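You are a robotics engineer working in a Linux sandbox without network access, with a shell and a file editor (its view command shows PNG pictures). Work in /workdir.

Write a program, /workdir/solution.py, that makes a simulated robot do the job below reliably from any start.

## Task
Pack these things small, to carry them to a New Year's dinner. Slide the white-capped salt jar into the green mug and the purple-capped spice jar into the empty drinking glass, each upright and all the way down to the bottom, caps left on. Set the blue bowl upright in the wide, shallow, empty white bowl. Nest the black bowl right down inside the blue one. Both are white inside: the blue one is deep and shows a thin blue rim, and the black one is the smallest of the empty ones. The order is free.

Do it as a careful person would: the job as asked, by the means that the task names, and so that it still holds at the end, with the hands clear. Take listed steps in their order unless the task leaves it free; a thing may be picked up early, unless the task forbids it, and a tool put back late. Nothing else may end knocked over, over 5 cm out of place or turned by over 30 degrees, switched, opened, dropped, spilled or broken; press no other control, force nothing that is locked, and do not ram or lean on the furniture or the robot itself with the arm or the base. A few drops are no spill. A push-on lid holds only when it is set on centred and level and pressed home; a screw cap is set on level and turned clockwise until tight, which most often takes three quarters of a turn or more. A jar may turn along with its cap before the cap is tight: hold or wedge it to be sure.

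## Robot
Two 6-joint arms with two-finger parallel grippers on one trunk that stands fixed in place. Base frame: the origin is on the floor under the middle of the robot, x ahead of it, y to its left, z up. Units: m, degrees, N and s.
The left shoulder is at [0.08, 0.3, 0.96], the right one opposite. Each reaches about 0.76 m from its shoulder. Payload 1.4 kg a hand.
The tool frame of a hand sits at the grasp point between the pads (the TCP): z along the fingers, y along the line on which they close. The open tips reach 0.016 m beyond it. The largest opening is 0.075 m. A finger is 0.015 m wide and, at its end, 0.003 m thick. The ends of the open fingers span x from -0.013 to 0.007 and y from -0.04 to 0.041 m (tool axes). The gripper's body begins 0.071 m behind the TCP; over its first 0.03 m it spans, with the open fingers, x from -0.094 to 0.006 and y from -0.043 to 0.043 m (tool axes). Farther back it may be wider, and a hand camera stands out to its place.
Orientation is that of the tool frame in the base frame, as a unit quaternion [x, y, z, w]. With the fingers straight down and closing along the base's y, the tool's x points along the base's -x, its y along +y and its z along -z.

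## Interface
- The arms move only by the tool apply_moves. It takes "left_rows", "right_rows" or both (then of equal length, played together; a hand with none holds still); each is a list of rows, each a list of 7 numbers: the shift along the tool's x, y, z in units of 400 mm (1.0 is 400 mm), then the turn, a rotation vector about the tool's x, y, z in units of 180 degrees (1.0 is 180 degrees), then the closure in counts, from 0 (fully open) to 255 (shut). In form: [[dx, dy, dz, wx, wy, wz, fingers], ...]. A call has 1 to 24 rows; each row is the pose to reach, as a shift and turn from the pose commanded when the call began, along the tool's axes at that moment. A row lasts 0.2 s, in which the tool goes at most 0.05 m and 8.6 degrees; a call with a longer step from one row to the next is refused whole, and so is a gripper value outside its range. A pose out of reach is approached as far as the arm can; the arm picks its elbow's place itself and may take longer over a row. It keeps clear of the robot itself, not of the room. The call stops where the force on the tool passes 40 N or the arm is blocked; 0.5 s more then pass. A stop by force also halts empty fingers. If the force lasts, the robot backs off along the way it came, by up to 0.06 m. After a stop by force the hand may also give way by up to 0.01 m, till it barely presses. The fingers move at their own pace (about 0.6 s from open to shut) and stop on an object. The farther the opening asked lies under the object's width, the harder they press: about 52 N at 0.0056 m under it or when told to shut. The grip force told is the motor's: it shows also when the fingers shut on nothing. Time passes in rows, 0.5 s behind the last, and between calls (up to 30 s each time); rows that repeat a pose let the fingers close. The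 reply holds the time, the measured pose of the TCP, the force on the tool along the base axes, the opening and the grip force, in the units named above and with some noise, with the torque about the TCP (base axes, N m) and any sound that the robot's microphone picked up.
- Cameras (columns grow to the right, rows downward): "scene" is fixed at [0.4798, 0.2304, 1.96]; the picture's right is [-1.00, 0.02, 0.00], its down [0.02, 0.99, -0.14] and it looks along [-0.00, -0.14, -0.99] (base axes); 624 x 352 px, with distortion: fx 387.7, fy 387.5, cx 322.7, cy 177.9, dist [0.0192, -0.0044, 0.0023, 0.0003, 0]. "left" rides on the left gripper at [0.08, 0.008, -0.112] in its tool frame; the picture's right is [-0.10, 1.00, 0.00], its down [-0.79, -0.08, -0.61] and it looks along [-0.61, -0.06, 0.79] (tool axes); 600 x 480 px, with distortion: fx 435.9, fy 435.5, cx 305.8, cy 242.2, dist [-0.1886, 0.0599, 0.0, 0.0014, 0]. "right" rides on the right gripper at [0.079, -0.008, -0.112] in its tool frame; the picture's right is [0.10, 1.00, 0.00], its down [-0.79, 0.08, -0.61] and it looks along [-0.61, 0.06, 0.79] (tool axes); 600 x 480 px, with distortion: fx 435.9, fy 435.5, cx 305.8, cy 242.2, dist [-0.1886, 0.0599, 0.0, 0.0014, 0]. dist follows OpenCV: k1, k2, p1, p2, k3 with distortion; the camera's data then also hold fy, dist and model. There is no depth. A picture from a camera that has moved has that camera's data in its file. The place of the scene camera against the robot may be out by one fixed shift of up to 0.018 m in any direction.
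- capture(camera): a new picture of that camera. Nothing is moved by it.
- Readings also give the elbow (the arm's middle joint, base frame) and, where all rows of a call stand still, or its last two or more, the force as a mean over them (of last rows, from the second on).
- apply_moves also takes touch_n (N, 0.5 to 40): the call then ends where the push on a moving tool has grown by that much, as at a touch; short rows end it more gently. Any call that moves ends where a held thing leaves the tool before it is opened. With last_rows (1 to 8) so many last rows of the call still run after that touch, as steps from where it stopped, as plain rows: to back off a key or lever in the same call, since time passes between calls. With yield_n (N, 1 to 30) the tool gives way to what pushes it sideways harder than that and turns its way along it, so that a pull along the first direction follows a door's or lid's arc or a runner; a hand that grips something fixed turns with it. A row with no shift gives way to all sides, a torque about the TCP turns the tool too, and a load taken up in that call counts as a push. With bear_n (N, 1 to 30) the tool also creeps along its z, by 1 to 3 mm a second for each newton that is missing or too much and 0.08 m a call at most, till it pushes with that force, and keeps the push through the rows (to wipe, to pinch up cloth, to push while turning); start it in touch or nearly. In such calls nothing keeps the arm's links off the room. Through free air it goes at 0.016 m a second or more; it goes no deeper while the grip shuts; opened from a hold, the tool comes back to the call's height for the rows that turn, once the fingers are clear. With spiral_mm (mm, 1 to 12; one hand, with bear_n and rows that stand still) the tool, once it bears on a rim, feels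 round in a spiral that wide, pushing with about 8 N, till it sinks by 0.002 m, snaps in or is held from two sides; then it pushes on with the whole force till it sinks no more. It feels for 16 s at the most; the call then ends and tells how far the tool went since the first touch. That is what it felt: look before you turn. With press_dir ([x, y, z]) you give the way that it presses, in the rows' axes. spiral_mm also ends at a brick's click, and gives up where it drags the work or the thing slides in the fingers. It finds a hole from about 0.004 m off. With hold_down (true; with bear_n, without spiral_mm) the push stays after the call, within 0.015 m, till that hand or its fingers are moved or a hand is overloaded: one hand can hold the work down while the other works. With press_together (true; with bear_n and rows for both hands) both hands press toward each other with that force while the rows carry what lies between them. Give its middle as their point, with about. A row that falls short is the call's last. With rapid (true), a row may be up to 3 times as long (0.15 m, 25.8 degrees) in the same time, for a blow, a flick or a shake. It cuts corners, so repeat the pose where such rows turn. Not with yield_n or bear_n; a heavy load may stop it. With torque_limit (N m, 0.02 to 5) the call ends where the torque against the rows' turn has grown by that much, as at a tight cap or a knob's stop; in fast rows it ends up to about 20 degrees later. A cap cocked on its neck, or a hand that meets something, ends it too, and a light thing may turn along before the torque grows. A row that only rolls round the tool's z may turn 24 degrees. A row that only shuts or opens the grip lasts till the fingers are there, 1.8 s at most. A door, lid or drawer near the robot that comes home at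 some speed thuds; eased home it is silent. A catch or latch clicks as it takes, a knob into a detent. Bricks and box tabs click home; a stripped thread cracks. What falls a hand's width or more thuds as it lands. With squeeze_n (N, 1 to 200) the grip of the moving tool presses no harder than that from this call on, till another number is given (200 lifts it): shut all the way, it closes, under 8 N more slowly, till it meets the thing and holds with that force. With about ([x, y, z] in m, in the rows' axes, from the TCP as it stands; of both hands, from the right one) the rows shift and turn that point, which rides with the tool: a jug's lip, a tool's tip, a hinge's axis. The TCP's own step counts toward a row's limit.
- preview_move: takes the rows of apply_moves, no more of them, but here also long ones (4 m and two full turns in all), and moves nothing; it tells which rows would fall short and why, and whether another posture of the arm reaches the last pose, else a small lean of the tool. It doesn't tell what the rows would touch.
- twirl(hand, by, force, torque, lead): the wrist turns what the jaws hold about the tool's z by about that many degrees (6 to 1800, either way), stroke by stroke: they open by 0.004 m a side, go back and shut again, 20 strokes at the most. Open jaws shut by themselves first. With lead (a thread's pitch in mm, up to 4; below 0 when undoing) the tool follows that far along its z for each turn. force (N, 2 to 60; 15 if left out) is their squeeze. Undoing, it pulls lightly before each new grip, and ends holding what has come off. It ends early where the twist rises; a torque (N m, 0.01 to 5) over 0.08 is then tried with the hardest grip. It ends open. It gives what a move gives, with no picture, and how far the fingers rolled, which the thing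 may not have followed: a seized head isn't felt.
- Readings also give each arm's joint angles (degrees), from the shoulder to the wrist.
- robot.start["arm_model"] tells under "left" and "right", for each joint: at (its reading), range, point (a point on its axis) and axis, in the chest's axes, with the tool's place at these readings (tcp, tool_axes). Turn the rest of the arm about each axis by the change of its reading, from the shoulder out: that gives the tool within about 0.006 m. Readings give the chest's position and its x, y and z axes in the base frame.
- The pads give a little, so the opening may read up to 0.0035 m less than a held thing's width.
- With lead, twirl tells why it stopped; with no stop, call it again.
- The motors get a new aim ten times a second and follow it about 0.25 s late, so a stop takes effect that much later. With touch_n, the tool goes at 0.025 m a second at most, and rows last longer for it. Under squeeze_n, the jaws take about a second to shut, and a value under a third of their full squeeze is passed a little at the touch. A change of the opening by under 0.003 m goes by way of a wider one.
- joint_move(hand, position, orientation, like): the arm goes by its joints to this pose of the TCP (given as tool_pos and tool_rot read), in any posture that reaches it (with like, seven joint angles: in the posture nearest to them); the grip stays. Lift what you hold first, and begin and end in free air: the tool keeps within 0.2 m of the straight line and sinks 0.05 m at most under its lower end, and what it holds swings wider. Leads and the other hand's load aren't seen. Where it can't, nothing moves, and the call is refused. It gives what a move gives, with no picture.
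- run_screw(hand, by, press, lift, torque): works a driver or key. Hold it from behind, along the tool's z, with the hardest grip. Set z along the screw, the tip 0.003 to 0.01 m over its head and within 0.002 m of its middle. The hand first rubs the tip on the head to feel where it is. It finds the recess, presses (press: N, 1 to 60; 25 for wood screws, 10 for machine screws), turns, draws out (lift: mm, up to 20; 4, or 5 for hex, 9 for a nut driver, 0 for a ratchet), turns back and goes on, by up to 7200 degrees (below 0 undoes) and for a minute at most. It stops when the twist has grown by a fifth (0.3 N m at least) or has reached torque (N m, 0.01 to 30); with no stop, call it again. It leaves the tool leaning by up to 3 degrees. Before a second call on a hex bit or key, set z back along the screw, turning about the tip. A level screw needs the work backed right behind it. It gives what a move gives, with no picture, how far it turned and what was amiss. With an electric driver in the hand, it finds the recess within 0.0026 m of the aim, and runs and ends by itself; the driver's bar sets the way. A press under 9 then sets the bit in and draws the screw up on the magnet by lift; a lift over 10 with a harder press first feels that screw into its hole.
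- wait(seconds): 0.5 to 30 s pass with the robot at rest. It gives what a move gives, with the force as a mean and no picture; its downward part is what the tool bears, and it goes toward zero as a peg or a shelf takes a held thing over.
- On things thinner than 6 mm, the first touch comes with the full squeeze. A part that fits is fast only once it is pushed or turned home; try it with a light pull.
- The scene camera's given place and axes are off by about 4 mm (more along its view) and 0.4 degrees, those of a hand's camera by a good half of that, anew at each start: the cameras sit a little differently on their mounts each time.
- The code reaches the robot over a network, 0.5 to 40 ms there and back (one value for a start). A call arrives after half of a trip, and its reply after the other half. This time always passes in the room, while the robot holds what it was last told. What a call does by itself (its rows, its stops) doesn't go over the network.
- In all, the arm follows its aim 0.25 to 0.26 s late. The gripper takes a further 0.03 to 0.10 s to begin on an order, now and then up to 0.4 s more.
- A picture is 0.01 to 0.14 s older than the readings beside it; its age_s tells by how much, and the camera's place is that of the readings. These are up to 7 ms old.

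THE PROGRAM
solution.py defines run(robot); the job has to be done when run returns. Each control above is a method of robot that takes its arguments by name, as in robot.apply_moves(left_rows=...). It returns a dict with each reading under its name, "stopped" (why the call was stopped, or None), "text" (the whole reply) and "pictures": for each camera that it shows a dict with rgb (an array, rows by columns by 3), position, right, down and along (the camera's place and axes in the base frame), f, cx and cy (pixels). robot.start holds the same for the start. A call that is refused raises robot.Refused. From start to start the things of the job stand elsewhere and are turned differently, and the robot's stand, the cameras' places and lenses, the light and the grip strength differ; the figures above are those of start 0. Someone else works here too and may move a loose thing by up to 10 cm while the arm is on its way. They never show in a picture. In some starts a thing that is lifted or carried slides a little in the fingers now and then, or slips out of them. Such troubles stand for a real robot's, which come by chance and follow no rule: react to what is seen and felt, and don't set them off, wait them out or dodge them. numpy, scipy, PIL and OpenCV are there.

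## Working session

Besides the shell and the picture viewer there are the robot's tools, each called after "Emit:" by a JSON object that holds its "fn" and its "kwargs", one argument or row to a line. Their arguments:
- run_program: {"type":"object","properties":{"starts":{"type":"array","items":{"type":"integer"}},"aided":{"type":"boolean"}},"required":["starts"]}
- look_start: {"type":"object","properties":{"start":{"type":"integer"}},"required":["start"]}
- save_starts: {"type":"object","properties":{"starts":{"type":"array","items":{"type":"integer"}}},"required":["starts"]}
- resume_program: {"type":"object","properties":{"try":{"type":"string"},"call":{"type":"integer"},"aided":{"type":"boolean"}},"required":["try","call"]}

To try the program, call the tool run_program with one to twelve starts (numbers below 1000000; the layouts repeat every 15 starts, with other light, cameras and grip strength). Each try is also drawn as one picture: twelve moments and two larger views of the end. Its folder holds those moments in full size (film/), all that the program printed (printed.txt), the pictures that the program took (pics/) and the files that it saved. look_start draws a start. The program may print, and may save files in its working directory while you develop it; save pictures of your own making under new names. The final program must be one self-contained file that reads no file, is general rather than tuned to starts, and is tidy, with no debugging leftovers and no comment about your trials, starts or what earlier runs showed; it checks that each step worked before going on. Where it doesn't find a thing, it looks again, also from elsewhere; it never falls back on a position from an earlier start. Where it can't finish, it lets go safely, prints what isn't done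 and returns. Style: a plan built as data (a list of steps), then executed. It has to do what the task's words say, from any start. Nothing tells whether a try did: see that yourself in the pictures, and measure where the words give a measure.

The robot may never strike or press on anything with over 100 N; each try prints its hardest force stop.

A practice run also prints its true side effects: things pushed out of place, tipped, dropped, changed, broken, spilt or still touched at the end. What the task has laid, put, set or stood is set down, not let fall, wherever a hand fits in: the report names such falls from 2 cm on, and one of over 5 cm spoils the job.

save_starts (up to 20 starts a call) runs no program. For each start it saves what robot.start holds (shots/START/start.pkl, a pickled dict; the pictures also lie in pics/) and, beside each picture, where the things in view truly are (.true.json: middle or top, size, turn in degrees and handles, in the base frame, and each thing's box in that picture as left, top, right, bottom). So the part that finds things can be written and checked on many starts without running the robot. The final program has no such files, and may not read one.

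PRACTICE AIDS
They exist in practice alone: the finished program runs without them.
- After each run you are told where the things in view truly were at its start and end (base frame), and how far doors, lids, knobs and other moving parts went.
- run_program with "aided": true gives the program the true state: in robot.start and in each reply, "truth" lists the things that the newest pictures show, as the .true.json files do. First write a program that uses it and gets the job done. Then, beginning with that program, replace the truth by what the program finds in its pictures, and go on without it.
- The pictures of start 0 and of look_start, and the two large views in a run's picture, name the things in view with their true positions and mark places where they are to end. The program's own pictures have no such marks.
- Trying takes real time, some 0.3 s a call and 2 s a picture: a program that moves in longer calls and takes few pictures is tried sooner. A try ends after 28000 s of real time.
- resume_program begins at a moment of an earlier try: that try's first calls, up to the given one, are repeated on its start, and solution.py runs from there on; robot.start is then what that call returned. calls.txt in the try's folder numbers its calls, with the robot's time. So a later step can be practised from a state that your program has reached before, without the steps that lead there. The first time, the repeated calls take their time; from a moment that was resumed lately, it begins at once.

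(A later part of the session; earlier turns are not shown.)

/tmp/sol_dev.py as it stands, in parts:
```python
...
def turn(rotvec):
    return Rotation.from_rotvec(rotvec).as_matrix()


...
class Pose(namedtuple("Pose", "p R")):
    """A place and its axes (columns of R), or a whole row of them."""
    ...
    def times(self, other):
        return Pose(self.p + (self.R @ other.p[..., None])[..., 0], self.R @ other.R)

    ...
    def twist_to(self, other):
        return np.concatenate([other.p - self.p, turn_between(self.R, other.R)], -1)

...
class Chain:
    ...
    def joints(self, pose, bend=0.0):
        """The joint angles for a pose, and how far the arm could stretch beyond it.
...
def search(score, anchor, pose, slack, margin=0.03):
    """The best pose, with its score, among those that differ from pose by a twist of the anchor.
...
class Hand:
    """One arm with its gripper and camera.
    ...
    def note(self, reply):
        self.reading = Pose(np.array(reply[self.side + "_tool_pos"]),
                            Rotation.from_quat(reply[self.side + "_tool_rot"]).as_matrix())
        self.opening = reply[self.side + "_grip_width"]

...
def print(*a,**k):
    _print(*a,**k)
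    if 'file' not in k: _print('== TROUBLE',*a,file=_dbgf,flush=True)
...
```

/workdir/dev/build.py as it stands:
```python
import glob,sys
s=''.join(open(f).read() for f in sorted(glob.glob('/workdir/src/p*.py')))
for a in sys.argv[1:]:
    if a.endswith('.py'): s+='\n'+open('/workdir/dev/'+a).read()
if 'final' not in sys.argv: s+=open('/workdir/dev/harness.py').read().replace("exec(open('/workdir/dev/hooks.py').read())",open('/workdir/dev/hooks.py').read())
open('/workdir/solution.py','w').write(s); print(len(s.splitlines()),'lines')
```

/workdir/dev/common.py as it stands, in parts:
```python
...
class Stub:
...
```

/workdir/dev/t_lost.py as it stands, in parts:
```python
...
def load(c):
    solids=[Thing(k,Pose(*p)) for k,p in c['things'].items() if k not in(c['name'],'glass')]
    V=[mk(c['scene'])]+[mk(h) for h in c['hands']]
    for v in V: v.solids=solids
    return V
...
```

```bash
cd /workdir; awk '/MOVE blue/{f=1} f' runs/042_start200/debug.txt | cut -c1-200 | head -48; ls runs/042_start200/*.jpg | head -30 | xargs -n1 basename | tr '\n' ' '
```

```text
MOVE blue None
== tip_back 
  #69 r n15 t290 d[ 48.54 449.67   9.86] p[ 523.7 -143.1 1140.8] F[-3.3, -1.3, -2.8] w75.0 g0.1   
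LOOK   hand [-0.3  0.7  1.9] white[-1.4  4.6  1.3] blue[-0.7  2.8  1.7]tilt49.3/49
       whi91/91 blu47/83 bla67/82 sal27/27 spi39/42 mug41/47 gla23/48 pep27/27 || whi0/27 blu25/25 sal72/72 mug133/159 pep31/31
  #72 r n5 t292 d[ 4.98 99.25 37.99] p[ 523.8  -37.7 1121.4] F[-9.1, -5.8, -7.7] w75.0 g0.1   
  #73 r n3 t294 d[ 5.36 -3.07 -0.51] p[ 521.9  -39.4 1118.5] F[-0.7, -0.1, -0.1] w75.0 g0.0   
       miss [ 0.2 -2.7 -1. ] [-0.1  0.3 -0.3] sag [ 0.   0.8 -1.5  0.8 -0.1 -0.4]
    settled [ 0.2 -2.7 -1. ] [-0.1  0.3 -0.3] sag [ 0.   0.8 -1.5  0.8 -0.1 -0.4]
LOOK   hand [-0.3  0.8 -0.3] white[-1.4  4.6  0.8] blue[-0.4  3.6  1.7]tilt49.3/49
       whi91/91 blu8/25 bla69/82 sal26/27 spi39/42 mug40/47 gla23/48 pep27/27 || whi24/49 blu29/34 sal55/55 spi31/54 mug128/182 gla3/30 pep12/13
  #76 r n2 t295 d[0. 0. 0.] p[ 522.2  -39.7 1118.4] F[-1.6, 0.5, -1.1] w3.2 g0.1   
  #77 r n4 t297 d[11.02 -1.51  7.25] p[ 524.9  -39.  1097.3] F[4.8, 4.0, 3.7] w3.2 g0.1   
       miss [-2.3 -1.8  0.6] [ 0.2 -0.5 -0. ] sag [ 0.  -0.5  0.6 -0.5 -0.1 -0.4]
  #78 r n5 t298 d[18.22 -2.65  8.82] p[ 521.6  -41.4 1077.2] F[5.7, 3.3, 3.4] w3.2 g0.1   
       miss [ 1.  -0.7  0.2] [-0.   0.3  0. ] sag [-0.2 -0.5  0.5 -0.5  0.2 -0.4]
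    settled [ 1.  -0.7  0.2] [-0.   0.3  0. ] sag [-0.2 -0.5  0.5 -0.5  0.2 -0.4]
  #79 r n17 t302 d[ 50.38  26.38 -64.35] p[ 438.2  -55.2 1075.8] F[1.8, 0.8, 0.4] w3.2 g0.0   
       miss [-0.3  0.2 -0.8] [-0.2  0.7  0.2] sag [-0.2 -0.5  0.4 -0.3  0.2 -0.4]
  #80 r n2 t303 d[0. 0. 0.] p[ 438.3  -55.3 1075.8] F[1.9, 0.9, 1.5] w18.4 g0.0   
  #81 r n6 t305 d[-29.39   1.97 -19.6 ] p[ 436.7  -55.9 1116. ] F[-3.3, -2.4, -4.7] w18.4 g0.0   
       miss [ 1.   0.8 -0.9] [-0.5  0.5  0.3] sag [-0.2  0.3 -0.7  0.6  0.4 -0.4]
    settled [ 1.   0.8 -0.9] [-0.5  0.5  0.3] sag [-0.2  0.3 -0.7  0.6  0.4 -0.4]
  #82 r n16 t309 d[ 171.41 -264.43 -347.82] p[ 210.4 -464.9 1163.8] F[1.6, -0.3, 4.1] w18.4 g0.3   
  #83 r n2 t310 d[0. 0. 0.] p[ 209.8 -463.9 1162.7] F[0.6, -0.5, 0.7] w75.0 g0.1   
== seek blue
  #85 r n14 t314 d[168.38 342.09 -74.79] p[ 346.  -107.8 1101.9] F[-1.3, -1.5, -2.3] w75.0 g0.1   
  #86 r n2 t315 d[0. 0. 0.] p[ 346.  -107.5 1101.6] F[-1.6, -1.7, -2.8] w75.0 g0.0   
LOOK  UNSEEN {'blue'} hand [ 0.2 -0.8 -1.4] white[-1.6  4.9  1.4] blue[0.1 3.5 0.5]
       whi92/97 blu59/71 bla67/82 sal27/27 spi39/42 mug39/47 gla24/48 pep27/27 || whi95/134 blu42/198 bla140/140 sal25/49 spi11/15 mug80/128 pep12/26
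EXAMINED blue[1.4 6.3 3.4]
   foot blue  (array([483.5, -43.8, 916.9]), 'tilt', 0.1, 'in', None, ['80/103', '147/198'])
  #89 r n2 t322 d[0. 0. 0.] p[ 346.1 -107.3 1102. ] F[-1.0, -2.4, -1.6] w75.0 g0.1   
  #90 r n14 t325 d[ 157.04 -249.67 -258.69] p[ 213.5 -468.  1170. ] F[2.0, 0.3, -0.5] w75.0 g0.2   
  #91 r n2 t326 d[0. 0. 0.] p[ 213.5 -468.1 1170. ] F[2.0, 0.6, -1.2] w75.0 g0.0   
MOVE blue ('left', 'merit', 25, 'pitch', 31, 'white', array([0.53, 0.16, 0.92]), array([0., 0., 1.]))
== pick 
  #92 l n18 t331 d[ 142.66 -449.28  -40.22] p[ 437.5   49.7 1087.6] F[-3.1, 4.0, -2.4] w74.4 g0.1   
LOOK   hand [0.4 0.2 0.5] white[-1.9  4.3  1.5] blue[-0.1  4.6  2.6]
       whi60/61 blu74/82 bla69/82 sal27/27 spi37/42 mug40/47 gla24/48 pep27/27 || whi13/25 blu130/172 sal49/52
  #95 l n5 t333 d[-77.86 -76.06  26.73] p[ 394.8  -51.5 1063.9] F[4.1, -4.5, 3.5] w74.4 g0.0   
    settled [-1.1  2.8 -0.5] [ 0.4  0.2 -0.1] sag [-0.3  0.2 -0.7  0.2  0.1  0.8]
LOOK   hand [-0.3 -0.3 -0.3] white[-1.5  4.5  1.5] blue[-0.5  4.3  2.4]
       whi87/92 blu56/64 bla70/82 sal27/27 spi39/42 mug40/47 gla24/48 pep27/27 || blu64/103 sal18/18
  #98 l n2 t334 d[0. 0. 0.] p[ 395.3  -51.9 1064. ] F[-0.7, 1.5, 1.8] w74.4 g0.0   
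  #99 l n5 t336 d[  7.85 -10.56  12.15] p[ 395.7  -51.6 1037.5] F[2.6, -4.1, 2.0] w74.4 g0.0   
       miss [-1.1  1.2  4.5] [-0.3 -0.2 -0.2] sag [-0.3 -0.4 -0.7  0.2  0.1  0.8]
  #100 l n5 t337 d[ 7.67 -9.99 11.67] p[ 394.2  -49.7 1021.7] F[3.6, -3.7, 2.0] w74.4 g0.0   
look052s.jpg look057h.jpg look057hf.jpg look057s.jpg look057sf.jpg look065h.jpg look065hf.jpg look065s.jpg look065sf.jpg look071h.jpg look071s.jpg look075h.jpg look075s.jpg look088h.jpg look088hf.jpg look088s.jpg look088sf.jpg look094h.jpg look094s.jpg look097h.jpg look097s.jpg look102h.jpg look102s.jpg look106h.jpg look106s.jpg look112h.jpg look112s.jpg look115h.jpg look115s.jpg look120h.jpg 
```

View /workdir/runs/042_start200/film.png

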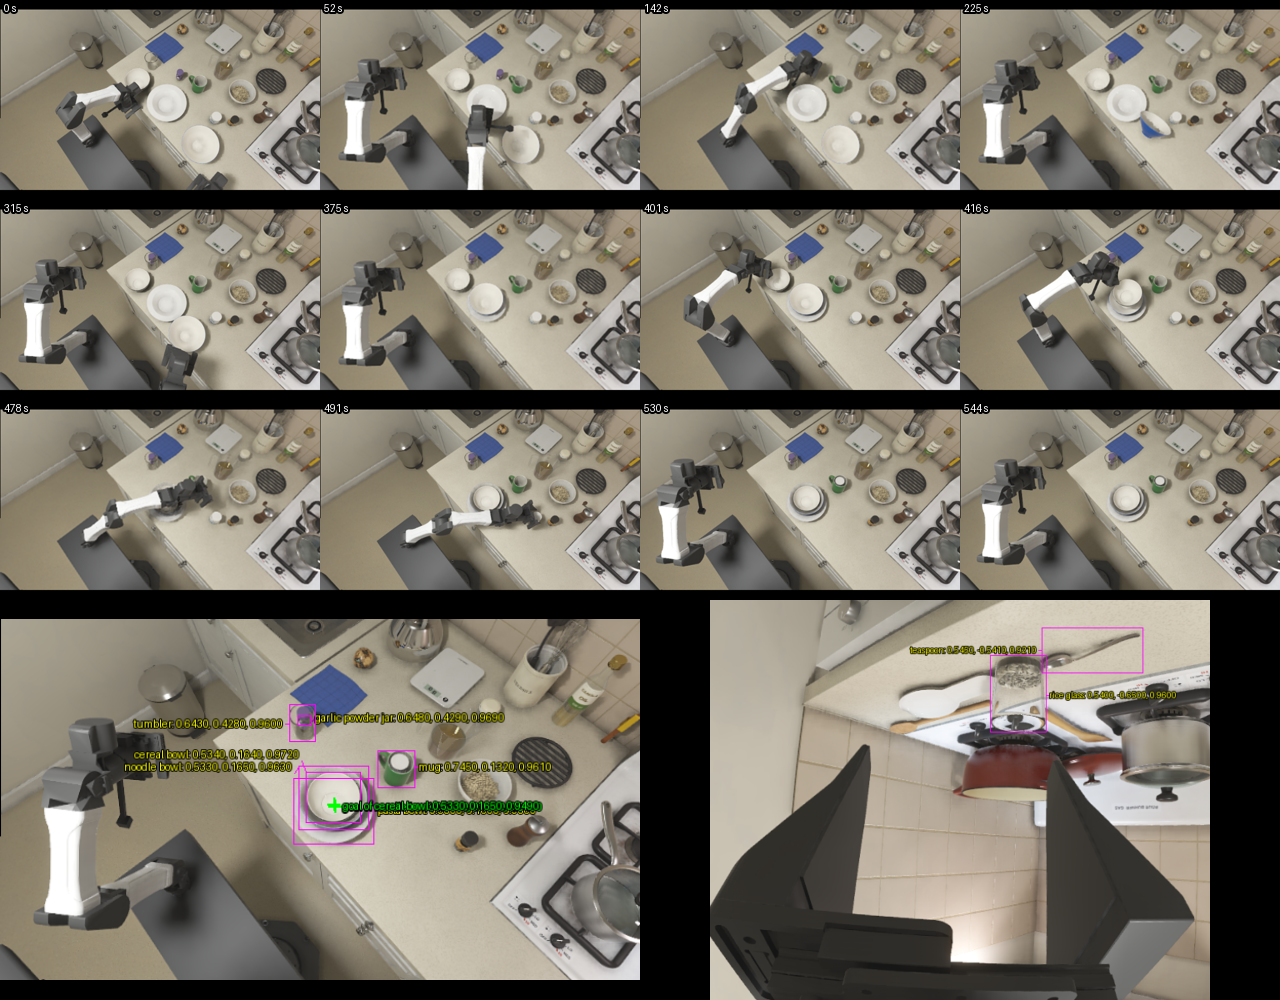

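```bash
cd /workdir; cat dev/d1.py; cp -r src dev/src_bak8; cat > dev/d3.py <<'E'
DROPS={'blue':(0.03,0.25)}
E
python3 dev/build.py d3.py; grep -n "DROP" runs/018*/debug.txt runs/012*/debug.txt | grep blue | cut -c1-120
```

```text
DROPS={'blue':(0.05,0.3),'black':(0.06,0.5),'spice':(0.07,0.3),'salt':(0.06,0.2)}
2255 lines
runs/018_start16/debug.txt:188:== DROP blue at [522.  20. 984.]
runs/018_start17/debug.txt:220:== DROP blue at [ 530. -259.  971.]
runs/018_start44/debug.txt:124:== DROP blue at [589. -71. 987.]
runs/012_start15/debug.txt:196:== DROP blue at [512. -55. 984.]
runs/012_start16/debug.txt:251:== DROP blue at [522.  -7. 961.]
runs/012_start17/debug.txt:236:== DROP blue at [ 522. -231.  977.]
runs/012_start18/debug.txt:203:== DROP blue at [ 508. -189.  953.]
runs/012_start19/debug.txt:227:== DROP blue at [ 516. -139.  953.]
runs/012_start21/debug.txt:248:== DROP blue at [ 511. -130.  956.]
```

Emit:
{"fn": "run_program", "kwargs": {
  "starts": [15,18,19,21,22],
  "aided": true
}}

```text
start 15: the program ran to its end; ended at 567 s after 422 calls; force stops 0; side effects: none; picture: runs/043_start15/film.png
truly, at the start (base frame, m): coarse salt jar middle [0.665, -0.14, 0.954], turned -90.0 degrees; mug middle [0.7, 0.095, 0.961], turned -161.0 degrees; garlic powder jar middle [0.665, 0.231, 0.957], turned -162.0 degrees; tumbler middle [0.645, 0.337, 0.96], turned -78.0 degrees; noodle bowl middle [0.505, -0.168, 0.956], turned -72.0 degrees; pasta bowl middle [0.489, 0.086, 0.936], turned -180.0 degrees; cereal bowl middle [0.487, 0.357, 0.948], turned -95.0 degrees; oven mode dial middle [0.367, -0.58, 0.812], turned to 0.0 degrees (shut 0.0, open 270.0); top drawer middle [0.628, -0.199, 0.784], slid to 0.0 (shut 0.0, open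 0.475); garlic powder cap middle [0.665, 0.231, 0.995], turned -162.0 degrees; pan cupboard door middle [0.429, 0.291, 0.513], turned to 0.0 degrees (shut 0.0, open 108.0); teaspoon middle [0.545, -0.591, 0.921], turned -90.0 degrees; coarse salt cap middle [0.665, -0.14, 0.989], turned -90.0 degrees; second drawer middle [0.628, -0.199, 0.639], slid to 0.0 (shut 0.0, open 0.475); black pepper jar middle [0.725, -0.215, 0.957], turned -70.0 degrees; rear left burner knob middle [0.719, -0.443, 0.925], turned to 0.0 degrees (shut 0.0, open 150.0)
truly, at the end (base frame, m): coarse salt jar middle [0.719, 0.104, 0.961], turned -109.0 degrees; mug middle [0.701, 0.096, 0.961], turned -163.0 degrees; tumbler middle [0.645, 0.337, 0.96], turned -78.0 degrees; noodle bowl middle [0.485, 0.086, 0.963], turned -32.0 degrees; pasta bowl middle [0.489, 0.086, 0.936], turned -180.0 degrees; cereal bowl middle [0.487, 0.085, 0.972], turned -132.0 degrees; oven mode dial middle [0.367, -0.58, 0.812], turned to 0.0 degrees (shut 0.0, open 270.0); teaspoon middle [0.545, -0.591, 0.921], turned -90.0 degrees
truly, parts that move: oven mode dial turns from 0 (shut) to 270 (open) degrees: 0 at the start, 0 to 0 on the way, 0 at the end; top drawer slides from 0 (shut) to 475 (open) mm: 0 at the start, 0 to 0 on the way, 0 at the end; pan cupboard door turns from 0 (shut) to 108 (open) degrees: 0 at the start, 0 to 0 on the way, 0 at the end; second drawer slides from 0 (shut) to 475 (open) mm: 0 at the start, 0 to 0 on the way, 0 at the end; rear left burner knob turns from 0 (shut) to 150 (open) degrees: 0 at the start, 0 to 0 on the way, 0 at the end; pepper mill crank turns from 0 (shut) to 360 (open) degrees: 0 at the start, 0 to 0 on the way, 0 at the end; kitchen scale tare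 button slides from 0 (shut) to 2 (open) mm: -0 at the start, -0 to -0 on the way, -0 at the end; front left burner knob turns from 0 (shut) to 150 (open) degrees: 0 at the start, 0 to 0 on the way, 0 at the end
the blue bowl has moved
right arm: the blue bowl has slipped out
the fingers haven't taken the black bowl well
right arm: the salt jar has slipped out
left arm: the salt jar has slipped out

start 18: the program ran to its end; ended at 533 s after 400 calls; force stops 0; side effects: none; picture: runs/043_start18/film.png
truly, at the start (base frame, m): coarse salt jar middle [0.665, -0.19, 0.954], turned -90.0 degrees; mug middle [0.73, -0.005, 0.961], turned -76.0 degrees; garlic powder jar middle [0.679, 0.193, 0.957], turned -59.0 degrees; tumbler middle [0.641, 0.331, 0.96], turned -35.0 degrees; noodle bowl middle [0.473, -0.288, 0.956], turned 177.0 degrees; pasta bowl middle [0.506, 0.062, 0.936], turned 99.0 degrees; cereal bowl middle [0.493, 0.305, 0.948], turned -178.0 degrees; top drawer middle [0.628, -0.249, 0.784], slid to 0.0 (shut 0.0, open 0.475); pan cupboard door middle [0.429, 0.241, 0.513], turned to 0.0 degrees (shut 0.0, open 108.0); garlic powder cap middle [0.679, 0.193, 0.995], turned -59.0 degrees; coarse salt cap middle [0.665, -0.19, 0.989], turned -90.0 degrees; second drawer middle [0.628, -0.249, 0.639], slid to 0.0 (shut 0.0, open 0.475); rear left burner knob middle [0.719, -0.493, 0.925], turned to 0.0 degrees (shut 0.0, open 150.0)
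truly, at the end (base frame, m): coarse salt jar middle [0.73, 0.015, 0.961], turned -61.0 degrees; mug middle [0.734, -0.003, 0.961], turned -72.0 degrees; garlic powder jar middle [0.644, 0.332, 0.969], turned -98.0 degrees; tumbler middle [0.641, 0.331, 0.96], turned -35.0 degrees; noodle bowl middle [0.518, 0.075, 0.963], turned -172.0 degrees; pasta bowl middle [0.506, 0.065, 0.936], turned 99.0 degrees; cereal bowl middle [0.519, 0.073, 0.973], turned 160.0 degrees; teaspoon middle [0.545, -0.641, 0.921], turned -90.0 degrees
truly, parts that move: top drawer slides from 0 (shut) to 475 (open) mm: 0 at the start, 0 to 0 on the way, 0 at the end; pan cupboard door turns from 0 (shut) to 108 (open) degrees: 0 at the start, 0 to 0 on the way, 0 at the end; second drawer slides from 0 (shut) to 475 (open) mm: 0 at the start, 0 to 0 on the way, 0 at the end; rear left burner knob turns from 0 (shut) to 150 (open) degrees: 0 at the start, 0 to 0 on the way, 0 at the end; oven mode dial turns from 0 (shut) to 270 (open) degrees: 0 at the start, 0 to 0 on the way, 0 at the end; pepper mill crank turns from 0 (shut) to 360 (open) degrees: 0 at the start, 0 to 0 on the way, 0 at the end; kitchen scale tare button slides from 0 (shut) to 2 (open) mm: -0 at the start, -0 to -0 on the way, -0 at the end; front left burner knob turns from 0 (shut) to 150 (open) degrees: 0 at the start, 0 to 0 on the way, 0 at the end
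test drop
the blue bowl has swung down in the fingers
right arm: the salt jar has slipped out

start 19: the program ran to its end; ended at 391 s after 285 calls; force stops 0; side effects: none; picture: runs/043_start19/film.png
truly, at the start (base frame, m): coarse salt jar middle [0.665, -0.19, 0.954], turned -90.0 degrees; mug middle [0.74, -0.025, 0.961], turned 20.0 degrees; garlic powder jar middle [0.696, 0.172, 0.957], turned -131.0 degrees; tumbler middle [0.653, 0.272, 0.96], turned -8.0 degrees; noodle bowl middle [0.503, -0.21, 0.956], turned 89.0 degrees; pasta bowl middle [0.504, 0.05, 0.936], turned -85.0 degrees; cereal bowl middle [0.494, 0.395, 0.948], turned 61.0 degrees; top drawer middle [0.628, -0.249, 0.784], slid to 0.0 (shut 0.0, open 0.475); oven mode dial middle [0.367, -0.63, 0.812], turned to 0.0 degrees (shut 0.0, open 270.0); coarse salt cap middle [0.665, -0.19, 0.989], turned -90.0 degrees; pan cupboard door middle [0.429, 0.241, 0.513], turned to 0.0 degrees (shut 0.0, open 108.0); second drawer middle [0.628, -0.249, 0.639], slid to 0.0 (shut 0.0, open 0.475); black pepper jar middle [0.725, -0.265, 0.957], turned -70.0 degrees; garlic powder cap middle [0.696, 0.172, 0.995], turned -131.0 degrees; black pepper cap middle [0.725, -0.265, 0.995], turned -70.0 degrees; teaspoon middle [0.545, -0.641, 0.921], turned -90.0 degrees
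truly, at the end (base frame, m): coarse salt jar middle [0.729, -0.028, 0.961], turned -82.0 degrees; mug middle [0.74, -0.024, 0.961], turned 18.0 degrees; garlic powder jar middle [0.659, 0.266, 0.969], turned -113.0 degrees; tumbler middle [0.653, 0.272, 0.96], turned -7.0 degrees; noodle bowl middle [0.5, 0.051, 0.963], turned 108.0 degrees; pasta bowl middle [0.504, 0.05, 0.936], turned -85.0 degrees; cereal bowl middle [0.501, 0.051, 0.973], turned 14.0 degrees; oven mode dial middle [0.367, -0.63, 0.812], turned to 0.0 degrees (shut 0.0, open 270.0)
truly, parts that move: top drawer slides from 0 (shut) to 475 (open) mm: 0 at the start, 0 to 0 on the way, 0 at the end; oven mode dial turns from 0 (shut) to 270 (open) degrees: 0 at the start, 0 to 0 on the way, 0 at the end; pan cupboard door turns from 0 (shut) to 108 (open) degrees: 0 at the start, 0 to 0 on the way, 0 at the end; second drawer slides from 0 (shut) to 475 (open) mm: 0 at the start, 0 to 0 on the way, 0 at the end; rear left burner knob turns from 0 (shut) to 150 (open) degrees: 0 at the start, 0 to 0 on the way, 0 at the end; pepper mill crank turns from 0 (shut) to 360 (open) degrees: 0 at the start, 0 to 0 on the way, 0 at the end; kitchen scale tare button slides from 0 (shut) to 2 (open) mm: -0 at the start, -0 to -0 on the way, -0 at the end; front left burner knob turns from 0 (shut) to 150 (open) degrees: 0 at the start, 0 to 0 on the way, 0 at the end
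right arm: the blue bowl has slipped out

start 21: the program ran to its end; ended at 402 s after 301 calls; force stops 0; side effects: none; picture: runs/043_start21/film.png
truly, at the start (base frame, m): coarse salt jar middle [0.665, -0.09, 0.954], turned -90.0 degrees; mug middle [0.724, 0.025, 0.961], turned 7.0 degrees; garlic powder jar middle [0.708, 0.246, 0.957], turned -89.0 degrees; tumbler middle [0.635, 0.395, 0.96], turned -104.0 degrees; noodle bowl middle [0.505, -0.159, 0.956], turned 80.0 degrees; pasta bowl middle [0.493, 0.186, 0.936], turned 92.0 degrees; cereal bowl middle [0.469, 0.425, 0.948], turned 70.0 degrees; teaspoon middle [0.545, -0.541, 0.921], turned -90.0 degrees; top drawer middle [0.628, -0.149, 0.784], slid to 0.0 (shut 0.0, open 0.475); pan cupboard door middle [0.429, 0.341, 0.513], turned to 0.0 degrees (shut 0.0, open 108.0); garlic powder cap middle [0.708, 0.246, 0.995], turned -89.0 degrees; rear left burner knob middle [0.719, -0.393, 0.925], turned to 0.0 degrees (shut 0.0, open 150.0); coarse salt cap middle [0.665, -0.09, 0.989], turned -90.0 degrees; second drawer middle [0.628, -0.149, 0.639], slid to 0.0 (shut 0.0, open 0.475); black pepper jar middle [0.725, -0.165, 0.957], turned -70.0 degrees
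truly, at the end (base frame, m): coarse salt jar middle [0.707, 0.025, 0.961], turned -65.0 degrees; mug middle [0.724, 0.025, 0.961], turned 7.0 degrees; garlic powder jar middle [0.632, 0.399, 0.969], turned -33.0 degrees; tumbler middle [0.633, 0.395, 0.96], turned -106.0 degrees; noodle bowl middle [0.49, 0.187, 0.963], turned 106.0 degrees; pasta bowl middle [0.493, 0.186, 0.936], turned 92.0 degrees; cereal bowl middle [0.491, 0.184, 0.973], turned 38.0 degrees; teaspoon middle [0.545, -0.541, 0.921], turned -90.0 degrees; rice glass middle [0.54, -0.65, 0.96], turned -90.0 degrees; garlic powder cap middle [0.632, 0.399, 1.007], turned -33.0 degrees
truly, parts that move: top drawer slides from 0 (shut) to 475 (open) mm: 0 at the start, 0 to 0 on the way, 0 at the end; pan cupboard door turns from 0 (shut) to 108 (open) degrees: 0 at the start, 0 to 0 on the way, 0 at the end; rear left burner knob turns from 0 (shut) to 150 (open) degrees: 0 at the start, 0 to 0 on the way, 0 at the end; second drawer slides from 0 (shut) to 475 (open) mm: 0 at the start, 0 to 0 on the way, 0 at the end; oven mode dial turns from 0 (shut) to 270 (open) degrees: 0 at the start, 0 to 0 on the way, 0 at the end; pepper mill crank turns from 0 (shut) to 360 (open) degrees: 0 at the start, 0 to 0 on the way, 0 at the end; kitchen scale tare button slides from 0 (shut) to 2 (open) mm: -0 at the start, -0 to -0 on the way, -0 at the end; front left burner knob turns from 0 (shut) to 150 (open) degrees: 0 at the start, 0 to 0 on the way, 0 at the end
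right arm: the blue bowl has slipped out

start 22: the program ran to its end; ended at 461 s after 344 calls; force stops 0; side effects: none; picture: runs/043_start22/film.png
truly, at the start (base frame, m): coarse salt jar middle [0.615, -0.09, 0.954], turned -90.0 degrees; mug middle [0.687, 0.036, 0.961], turned 136.0 degrees; garlic powder jar middle [0.657, 0.209, 0.957], turned -126.0 degrees; tumbler middle [0.6, 0.41, 0.96], turned -90.0 degrees; noodle bowl middle [0.458, -0.129, 0.956], turned -173.0 degrees; pasta bowl middle [0.48, 0.16, 0.936], turned -90.0 degrees; cereal bowl middle [0.45, 0.464, 0.948], turned 174.0 degrees; oven mode dial middle [0.317, -0.53, 0.812], turned to 0.0 degrees (shut 0.0, open 270.0); teaspoon middle [0.495, -0.541, 0.921], turned -90.0 degrees; rice glass middle [0.49, -0.65, 0.96], turned -90.0 degrees; top drawer middle [0.578, -0.149, 0.784], slid to 0.0 (shut 0.0, open 0.475); rear left burner knob middle [0.669, -0.393, 0.925], turned to 0.0 degrees (shut 0.0, open 150.0); pan cupboard door middle [0.379, 0.341, 0.513], turned to 0.0 degrees (shut 0.0, open 108.0); front left burner knob middle [0.669, -0.493, 0.925], turned to 0.0 degrees (shut 0.0, open 150.0); garlic powder cap middle [0.657, 0.209, 0.995], turned -126.0 degrees; second drawer middle [0.578, -0.149, 0.639], slid to 0.0 (shut 0.0, open 0.475)
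truly, at the end (base frame, m): coarse salt jar middle [0.702, 0.028, 0.961], turned -87.0 degrees; mug middle [0.687, 0.037, 0.961], turned 134.0 degrees; garlic powder jar middle [0.602, 0.403, 0.969], turned -56.0 degrees; tumbler middle [0.6, 0.41, 0.96], turned -90.0 degrees; noodle bowl middle [0.484, 0.156, 0.963], turned -141.0 degrees; pasta bowl middle [0.48, 0.16, 0.936], turned -90.0 degrees; cereal bowl middle [0.485, 0.156, 0.973], turned 129.0 degrees; oven mode dial middle [0.317, -0.53, 0.812], turned to 0.0 degrees (shut 0.0, open 270.0); teaspoon middle [0.495, -0.541, 0.921], turned -90.0 degrees; rice glass middle [0.49, -0.65, 0.96], turned -90.0 degrees; garlic powder cap middle [0.602, 0.403, 1.007], turned -56.0 degrees
truly, parts that move: oven mode dial turns from 0 (shut) to 270 (open) degrees: 0 at the start, 0 to 0 on the way, 0 at the end; top drawer slides from 0 (shut) to 475 (open) mm: 0 at the start, 0 to 0 on the way, 0 at the end; rear left burner knob turns from 0 (shut) to 150 (open) degrees: 0 at the start, 0 to 0 on the way, 0 at the end; pan cupboard door turns from 0 (shut) to 108 (open) degrees: 0 at the start, 0 to 0 on the way, 0 at the end; front left burner knob turns from 0 (shut) to 150 (open) degrees: 0 at the start, 0 to 0 on the way, 0 at the end; second drawer slides from 0 (shut) to 475 (open) mm: 0 at the start, 0 to 0 on the way, 0 at the end; pepper mill crank turns from 0 (shut) to 360 (open) degrees: 0 at the start, 0 to 0 on the way, 0 at the end; kitchen scale tare button slides from 0 (shut) to 2 (open) mm: -0 at the start, -0 to -0 on the way, -0 at the end
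left arm: the spice jar has slipped out
left arm: the blue bowl has slipped out
the blue bowl has moved
```

```bash
cd /workdir; for s in 15 18 19 21 22; do echo "--- $s"; awk '/== DROP/{f=1} f' runs/043_start$s/debug.txt | grep -E "^MOVE|== (tip|roll|TROUBLE|DROP|put|give)|foot blue" | cut -c1-150 | head -12; done; awk '/swung down/{f=1} f' runs/043_start18/debug.txt | cut -c1-200 | head -24
```

```text
--- 15
== DROP blue at [ 511. -165.  951.]
== TROUBLE right arm: the blue bowl has slipped out
   foot blue  (array([ 502.5, -165.4,  915.1]), 'tilt', 0.2, 'in', None, ['87/129', '121/126'])
MOVE blue ('right', 'merit', 25, 'pitch', 31, 'white', array([0.49, 0.08, 0.92]), array([0., 0., 1.]))
   foot blue  (array([484. ,  84.6, 921.3]), 'tilt', 0.3, 'in', 'white', ['91/124', '195/201'])
MOVE black ('left', 'merit', 25, 'pitch', 9, 'blue', array([0.48, 0.08, 0.94]), array([0., 0., 1.]))
== TROUBLE the fingers haven't taken the black bowl well
MOVE black ('left', 'merit', 25, 'pitch', 9, 'blue', array([0.48, 0.09, 0.94]), array([0., 0., 1.]))
MOVE salt ('right', 'merit', 22, 'pitch', 60, None, array([ 0.45, -0.21,  0.91]), array([0., 0., 1.]))
== TROUBLE right arm: the salt jar has slipped out
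MOVE salt ('left', 'merit', 20, 'pitch', 72, 'mug', array([0.72, 0.1 , 0.92]), array([0., 0., 1.]))
== TROUBLE left arm: the salt jar has slipped out
--- 18
== DROP blue at [ 500. -213.  947.]
== TROUBLE test drop
== TROUBLE the blue bowl has swung down in the fingers
== roll_down 
   foot blue  (array([ 457.2, -287.3,  913.7]), 'tilt', 0.2, 'in', None, ['73/79', '153/195'])
MOVE blue ('right', 'merit', 25, 'pitch', 31, 'white', array([0.51, 0.07, 0.92]), array([0., 0., 1.]))
   foot blue  (array([516.8,  79.4, 920.8]), 'tilt', 0.2, 'in', 'white', ['58/97', '166/199'])
MOVE black ('left', 'merit', 25, 'pitch', 9, 'blue', array([0.52, 0.08, 0.94]), array([0., 0., 1.]))
MOVE salt ('right', 'merit', 13, 'pitch', 57, None, array([ 0.45, -0.33,  0.91]), array([0., 0., 1.]))
MOVE salt ('right', 'merit', 13, 'pitch', 84, 'mug', array([0.73, 0.02, 0.92]), array([0., 0., 1.]))
== TROUBLE right arm: the salt jar has slipped out
MOVE salt ('right', 'merit', 13, 'pitch', 84, 'mug', array([0.73, 0.02, 0.92]), array([0., 0., 1.]))
--- 19
== DROP blue at [ 507. -168.  951.]
== TROUBLE right arm: the blue bowl has slipped out
   foot blue  (array([ 494.1, -167.8,  912.8]), 'tilt', 0.1, 'in', None, ['71/107', '90/121'])
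MOVE blue ('right', 'merit', 25, 'pitch', 31, 'white', array([0.5 , 0.05, 0.92]), array([0., 0., 1.]))
   foot blue  (array([499. ,  50.2, 921. ]), 'tilt', 0.3, 'in', 'white', ['75/111', '196/203'])
MOVE black ('left', 'merit', 25, 'pitch', 9, 'blue', array([0.5 , 0.05, 0.94]), array([0., 0., 1.]))
MOVE salt ('right', 'merit', 19, 'pitch', 72, 'mug', array([ 0.72, -0.03,  0.92]), array([0., 0., 1.]))
--- 21
== DROP blue at [524. -88. 960.]
== TROUBLE right arm: the blue bowl has slipped out
   foot blue  (array([511.1, -77.5, 912.3]), 'tilt', 0.1, 'in', None, ['66/110', '127/134'])
MOVE blue ('left', 'merit', 25, 'pitch', 31, 'white', array([0.49, 0.19, 0.92]), array([0., 0., 1.]))
   foot blue  (array([489.8, 187.4, 920.4]), 'tilt', 0.3, 'in', 'white', ['65/90', '194/203'])
MOVE black ('left', 'merit', 25, 'pitch', 9, 'blue', array([0.49, 0.19, 0.94]), array([0., 0., 1.]))
MOVE salt ('left', 'merit', 19, 'pitch', 72, 'mug', array([0.71, 0.02, 0.92]), array([0., 0., 1.]))
--- 22
== DROP blue at [472. -71. 955.]
== TROUBLE left arm: the blue bowl has slipped out
   foot blue  (array([466.3, -62.6, 913.7]), 'tilt', 0.3, 'in', None, ['80/135', '140/202'])
MOVE blue ('left', 'merit', 23, 'pitch', 31, 'white', array([0.47, 0.16, 0.92]), array([0., 0., 1.]))
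== TROUBLE the blue bowl has moved
   foot blue  (array([ 457. , -154.6,  914.4]), 'tilt', 0.1, 'in', None, ['93/136', '153/196'])
MOVE blue ('left', 'merit', 18, 'pitch', 31, 'white', array([0.47, 0.16, 0.92]), array([0., 0., 1.]))
   foot blue  (array([476.7, 156. , 920.1]), 'tilt', 0.1, 'in', 'white', ['70/109', '204/204'])
MOVE black ('left', 'merit', 25, 'pitch', 9, 'blue', array([0.48, 0.16, 0.94]), array([0., 0., 1.]))
MOVE salt ('right', 'merit', 19, 'pitch', 72, 'mug', array([0.69, 0.02, 0.92]), array([0., 0., 1.]))
== TROUBLE the blue bowl has swung down in the fingers
== place 
== roll_down 
    route foot z [ 28.  43.  69.  96. 116. 109. 108.  81.  46.] tilt [50. 50. 50. 50. 50. 50. 50. 50. 50.]
    route foot z [ 28.  43.  69.  96. 116. 109. 108.  81.  46.] tilt [50. 50. 50. 50. 50. 50. 50. 50. 50.]
  #129 r n12 t179 d[-130.48   -7.58  -28.73] p[ 495.5 -203.5 1063.4] F[3.1, 1.5, 2.6] w14.7 g49.8   
  #130 r n5 t181 d[-21.95  11.79  -5.  ] p[ 501.2 -218.9 1060.6] F[8.3, 2.5, 0.6] w14.7 g49.7   
       miss [ 4.4 -3.6 14.4] [-0.3 -2.1 -0.9] sag [-0.2 -2.9 -2.4 -8.1  0.7  0.1]
  #131 r n4 t182 d[-5.57 13.11 -7.83] p[ 501.7 -226.8 1061.1] F[2.3, 0.8, -5.6] w14.7 g49.8   
       miss [ 3.9  4.3 14. ] [ 1.1 -2.3  0.8] sag [-0.2 -3.4 -3.5 -8.8  1.3  0.1]
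  #132 r n4 t184 d[ 4.1  13.76 -8.09] p[ 502.9 -224.3 1069.8] F[-0.7, -0.1, -8.0] w14.7 g49.8   
       miss [2.7 1.8 5.3] [ 0.7 -1.5  0.3] sag [ -0.2  -3.7  -3.5 -10.2   2.    0.2]
    settled [2.7 1.8 5.3] [ 0.7 -1.5  0.3] sag [ -0.2  -3.7  -3.5 -10.2   2.    0.2]
  #133 r n15 t187 d[  4.17 -92.24  -7.46] p[ 453.6 -231.  1044.5] F[4.6, 1.2, 1.7] w14.7 g49.1   
  #134 r n15 t190 d[  3.86 -98.22 -19.51] p[ 397.3 -239.7 1008.7] F[8.3, 0.6, 2.8] w14.7 g49.6   
       miss [23.4  3.9 -1.7] [ 1.7 -2.7  0.2] sag [  0.1  11.   -0.8 -12.5   0.1   1.4]
  #135 r n7 t192 d[ -0.11   3.33 -21.75] p[ 375.7 -241.7 1011.7] F[2.9, 0.8, -1.1] w14.7 g49.9   
       miss [22.1  1.9 -3.7] [ 1.2 -2.6 -0. ] sag [  0.2  10.6  -0.1 -13.4   0.2   1. ]
== let_go 
  #136 r n2 t194 d[0. 0. 0.] p[ 370.1 -243.7  992. ] F[-0.2, 1.3, 0.5] w39.8 g0.1   
  #137 r n5 t195 d[ -2.48   2.92 -25.9 ] p[ 346.4 -247.5  995.4] F[0.1, 0.4, -1.8] w39.8 g0.0   
       miss [0.7 2.5 4.1] [ 0.6 -1.4  0.6] sag [  0.2  10.3   0.4 -14.4   0.9   1. ]
    settled [0.7 2.5 4.1] [ 0.6 -1.4  0.6] sag [  0.2  10.3   0.4 -14.4   0.9   1. ]
  #138 r n2 t196 d[0. 0. 0.] p[ 345.7 -247.3  994.9] F[0.8, 0.9, -1.7] w74.8 g0.0   
```

```bash
cd /workdir; python3 - <<'E'
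import pickle,re,glob,collections
L=pickle.load(open('runs/043_start18/log.pkl','rb'))
for i in (129,130,131,132,134):
    n,kw,r=L['log'][i-1]
    print(i,r['stopped'],r['right_joint angles'],repr(r['text'][:260]))
cnt=collections.Counter()
for f in sorted(glob.glob('runs/0[2-4]*/log.pkl')):
    L=pickle.load(open(f,'rb'))
    k=[i+1 for i,(n,kw,r) in enumerate(L['log']) if n=='apply_moves' and re.search('reach|short',r['text'])]
    if k: print(f,k)
E
```

```text
129 None [6.8, 6.2, 0.0, 90.2, 45.2, 89.8, 83.3] 'clock: 179.2\nleft_tool_pos: [0.222, 0.458, 1.165]\nleft_tool_rot: [-0.362, 0.843, 0.139, 0.372]\nleft_contact_force: [0.3, 0.1, -0.3]\nleft_moment: [0.04, -0.04, 0.01]\nleft_grip_width: 0.0748\nleft_gripper_force: 0.0\nleft_joint angles: [-45.6, -28.4, 0.0, 90.0, 71'
130 None [5.3, 5.3, 0.0, 92.7, 42.0, 91.4, 83.9] 'clock: 180.8\nleft_tool_pos: [0.222, 0.4579, 1.165]\nleft_tool_rot: [-0.362, 0.843, 0.139, 0.372]\nleft_contact_force: [0.1, -0.2, 0.3]\nleft_moment: [0.06, -0.03, 0.05]\nleft_grip_width: 0.0748\nleft_gripper_force: 0.0\nleft_joint angles: [-45.6, -28.4, 0.0, 90.0, 7'
131 None [5.1, 5.3, 0.0, 92.1, 42.9, 93.6, 84.1] 'clock: 182.2\nleft_tool_pos: [0.222, 0.4579, 1.165]\nleft_tool_rot: [-0.362, 0.843, 0.139, 0.372]\nleft_contact_force: [0.1, -0.2, -0.4]\nleft_moment: [0.03, -0.05, 0.02]\nleft_grip_width: 0.0748\nleft_gripper_force: 0.0\nleft_joint angles: [-45.6, -28.4, 0.0, 90.0, '
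132 None [5.2, 5.1, 0.0, 90.9, 43.3, 93.1, 84.1] 'clock: 183.5\nleft_tool_pos: [0.222, 0.4579, 1.165]\nleft_tool_rot: [-0.362, 0.843, 0.139, 0.372]\nleft_contact_force: [0.1, -0.6, 0.0]\nleft_moment: [0.03, 0.0, 0.0]\nleft_grip_width: 0.0748\nleft_gripper_force: 0.0\nleft_joint angles: [-45.6, -28.4, 0.0, 90.0, 71.7'
134 None [2.0, -29.4, 0.0, 164.8, -34.5, 88.4, 84.4] 'clock: 190.5\nleft_tool_pos: [0.2219, 0.4579, 1.165]\nleft_tool_rot: [-0.362, 0.843, 0.139, 0.372]\nleft_contact_force: [1.2, 0.2, -0.4]\nleft_moment: [0.03, -0.04, -0.02]\nleft_grip_width: 0.0748\nleft_gripper_force: 0.0\nleft_joint angles: [-45.6, -28.4, 0.0, 90.0,'
runs/032_start155/log.pkl [186, 190]
runs/035_start176/log.pkl [308]
```

```bash
cd /workdir/dev; cat > t_cmd.py <<'E'
from common import *
run,side,a,b=sys.argv[1],sys.argv[2],int(sys.argv[3]),int(sys.argv[4])
L=pickle.load(open(f'../runs/{run}/log.pkl','rb')); h=Hand(Stub(L['start']),side); cmd=h.reading
for i,(n,kw,r) in enumerate(L['log'],1):
    if n!='apply_moves' or side+'_rows' not in kw: continue
    row=np.array(kw[side+'_rows'][-1]); cmd=cmd.times(Pose(row[:3]*.4,turn(row[3:6]*np.pi))); h.note(r)
    if r['stopped']: cmd=h.reading
    if a<=i<=b: print(i,(h.reading.twist_to(cmd)[:3]*1e3).round(1),np.degrees(h.chain.joints(cmd)[0]-h.chain.joints(h.reading)[0]).round(1),r[side+'_contact_force'],r[side+'_grip_width'],r['stopped'] or '')
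E
python3 t_cmd.py 043_start18 right 108 146; awk '/#117/{f=1} f' ../runs/043_start18/debug.txt | cut -c1-170 | head -24
```

```text
108 [-1.4  0.6 -0.2] [ 0.1 -0.7  0.8 -0.5 -0.1 -0. ] [2.3, -0.6, 2.3] 0.075 
111 [-0.7  0.2 -2.9] [-0.   0.3  0.3 -0.1  0.1 -0.2] [-1.8, -0.5, 0.0] 0.075 
112 [-0.1 -0.3  1. ] [-0.2  0.2 -0.4  0.5  0.4 -0.3] [-2.2, 1.6, -1.7] 0.075 
113 [ 0.  -0.4  2.5] [-0.  -0.4 -0.1  0.  -0.  -0.1] [2.6, 1.2, -0.6] 0.075 
116 [-2.9 -0.8 -1.8] [-0.1 -0.4  0.6  0.2 -0.3  0. ] [-0.4, 0.5, -1.6] 0.0115 
117 [12.7  0.7 16.9] [ 0.  -0.5 -1.6 -2.   0.7  0.5] [-2.3, -0.6, -6.5] 0.0112 
118 [23.   1.5 31.9] [ 0.  -1.3 -2.2 -4.9  1.4  0.7] [-4.1, 3.6, -9.2] 0.0112 
119 [23.9  3.6 38.4] [ 0.1 -1.7 -2.1 -5.8  1.9  0.7] [0.4, -0.4, -6.9] 0.0112 
122 [23.2  5.9 34.2] [ 0.1 -1.2 -1.  -7.1  1.3  0.2] [-0.8, 0.3, -4.3] 0.0112 
123 [4.1 1.8 4.7] [ 0.3  0.1 -0.3 -1.  -0.5  0.5] [-5.7, -1.8, -3.9] 0.0232 
124 [3.6 2.  4.2] [ 0.3  0.1 -0.3 -1.  -0.2  0.2] [-3.2, -1.0, 0.3] 0.0148 
125 [3.6 2.  4.2] [ 0.3  0.1 -0.3 -1.  -0.2  0.2] [-1.8, -1.5, -0.5] 0.0148 
126 [-10.   23.2  -4.8] [ 1.7  1.1 -0.  -0.2  4.1  0.3] [-3.2, -5.6, -0.2] 0.0147 
129 [ 6.8 -3.1 10.4] [-0.2 -1.4  1.3 -3.7 -0.8 -0.1] [3.1, 1.5, 2.6] 0.0147 
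130 [10.5 -7.1 26.7] [-0.3 -1.8 -0.5 -3.5 -1.8 -0.1] [8.3, 2.5, 0.6] 0.0147 
131 [14.  -2.5 41.6] [-0.2 -2.1 -1.9 -4.2 -0.7 -0.1] [2.3, 0.8, -5.6] 0.0147 
132 [15.5  1.4 47.8] [-0.  -2.3 -1.9 -5.5 -0.  -0. ] [-0.7, -0.1, -8.0] 0.0147 
133 [ 0.7 -3.   7.2] [-0.4 -0.9  0.4 -1.3 -0.2 -0.4] [4.6, 1.2, 1.7] 0.0147 
134 [ -8.2  -5.2 -32.4] [-0.6  0.7  1.5  4.  -0.6 -0.3] [8.3, 0.6, 2.8] 0.0147 
135 [ -6.4  -3.9 -25.8] [-0.2  0.4  0.5  4.8 -0.8 -0.7] [2.9, 0.8, -1.1] 0.0147 
136 [-0.8 -1.9 -6.1] [-0.2  0.4  0.4  0.1 -0.2 -0.5] [-0.2, 1.3, 0.5] 0.0398 
137 [-0.4 -1.1  2.1] [-0.4 -0.5 -0.2  0.3  0.3 -0.4] [0.1, 0.4, -1.8] 0.0398 
138 [ 0.3 -1.3  2.6] [-0.5 -0.2 -0.2  0.1  0.4 -0.3] [0.8, 0.9, -1.7] 0.0748 
139 [ 0.3 -1.3  2.5] [-0.5 -0.2 -0.2  0.   0.4 -0.3] [0.6, 0.0, -1.7] 0.0748 
140 [-0.7 -1.2  0.7] [-0.1  0.2 -0.4  0.2 -0.2 -0.4] [0.7, 2.7, -3.7] 0.0748 
141 [-0.7 -1.1  0.7] [-0.1  0.2 -0.4  0.2 -0.2 -0.4] [-0.5, 2.0, -3.3] 0.0748 
144 [-1.3  1.6 -1.1] [ 0.2 -0.3  0.4 -0.1  0.2  0.1] [-2.7, -2.2, -1.1] 0.0748 
145 [-1.3  1.6 -1.1] [ 0.2 -0.3  0.4 -0.1  0.2  0.1] [-0.3, -1.1, 0.5] 0.0748 
  #117 r n6 t165 d[ -0.39  18.21 -33.65] p[ 371.8 -284.4 1009.5] F[-2.3, -0.6, -6.5] w11.2 g44.7   
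       miss [15.3  0.5 19.4] [ 0.5 -4.9  0.2] sag [ 0.   0.  -1.9 -1.9  0.6 -0. ]
  #118 r n5 t166 d[ -2.74  23.05 -11.91] p[ 375.4 -286.1 1016.6] F[-4.1, 3.6, -9.2] w11.2 g45.6   
       miss [11.7  2.3 12.3] [ 0.3 -4.   0.4] sag [ 0.  -0.6 -2.4 -4.8  1.3  0.2]
  #119 r n4 t168 d[ 2.06 16.69 -5.73] p[ 384.5 -284.9 1024.4] F[0.4, -0.4, -6.9] w11.2 g45.0   
       miss [2.6 1.1 4.6] [ 0.3 -1.4  0.2] sag [ 0.  -1.  -2.4 -5.7  1.9  0.2]
    settled [2.6 1.1 4.6] [ 0.3 -1.4  0.2] sag [ 0.  -1.  -2.4 -5.7  1.9  0.2]
LOOK   hand [0. 0. 0.] grip [ -0.5 -16.1   3.3] [9.1 2.  1.2] score 0.70 white[0.2 3.8 1. ] blue[2.5 2.  2.7]tilt10.5/11
       whi84/86 blu58/69 bla52/70 sal28/28 spi42/45 mug27/46 gla33/48 pep28/28 || blu64/94
== place 
    route foot z [27. 32. 38. 42. 43. 74. 74. 74.] tilt [11.  7.  2.  0.  0.  0.  0.  0.]
  #122 r n6 t170 d[60.86 25.07 26.43] p[ 416.8 -224.1 1022. ] F[-0.8, 0.3, -4.3] w11.2 g44.9   
== DROP blue at [ 500. -213.  947.]
  #123 r n3 t171 d[29.07 17.43 12.13] p[ 448.9 -186.5 1053.6] F[-5.7, -1.8, -3.9] w23.2 g0.0   
  #124 r n2 t172 d[0. 0. 0.] p[ 449.4 -186.7 1054.1] F[-3.2, -1.0, 0.3] w14.8 g50.2   
  #125 r n2 t173 d[0. 0. 0.] p[ 449.4 -186.7 1054.1] F[-1.8, -1.5, -0.5] w14.8 g50.1   
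== TROUBLE test drop
== place 
    route foot z [78. 76. 73. 71. 70. 70. 70. 70. 70. 70.] tilt [5. 4. 2. 0. 0. 0. 0. 0. 0. 0.]
  #126 r n7 t175 d[98.54 22.56 22.82] p[ 470.1 -104.7 1056.8] F[-3.2, -5.6, -0.2] w14.7 g49.7   
LOOK   hand [ 0.5 -2.1 -0.8] grip [-46.9 -97.9 -20.8] [51.3  2.8 -3.7] score 0.55 white[-0.2  3.6  1. ] blue[2.8 1.5 1.1]tilt50.0/49
       whi73/76 blu56/81 bla52/70 sal28/28 spi41/45 mug27/46 gla35/48 pep28/28 || whi1/23 blu9/23 sal9/24 mug153/169
== TROUBLE the blue bowl has swung down in the fingers
== place 
```

```bash
cd /workdir; python3 dev/build.py final; cp solution.py dev/final_v4.py; md5sum solution.py; awk 'length>120{print FILENAME": "FNR}' solution.py; grep -n -i -E "debug|truth|open\(|dbg|trial|earlier run|start [0-9]" solution.py; python3 -m pyflakes solution.py 2>&1 | head; python3 - <<'E'
import ast,re
s=open('/workdir/solution.py').read(); t=ast.parse(s)
names=[n.name for n in ast.walk(t) if isinstance(n,(ast.FunctionDef,ast.ClassDef))]+[x.id for n in t.body if isinstance(n,ast.Assign) for x in n.targets if isinstance(x,ast.Name)]
print([n for n in names if len(re.findall(r'\b'+n+r'\b',s))<2])
E
```

```text
2131 lines
759ea25a0ee5e112a00bb3dcb8fd4679  solution.py
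python3.13: No module named pyflakes
['run']
```

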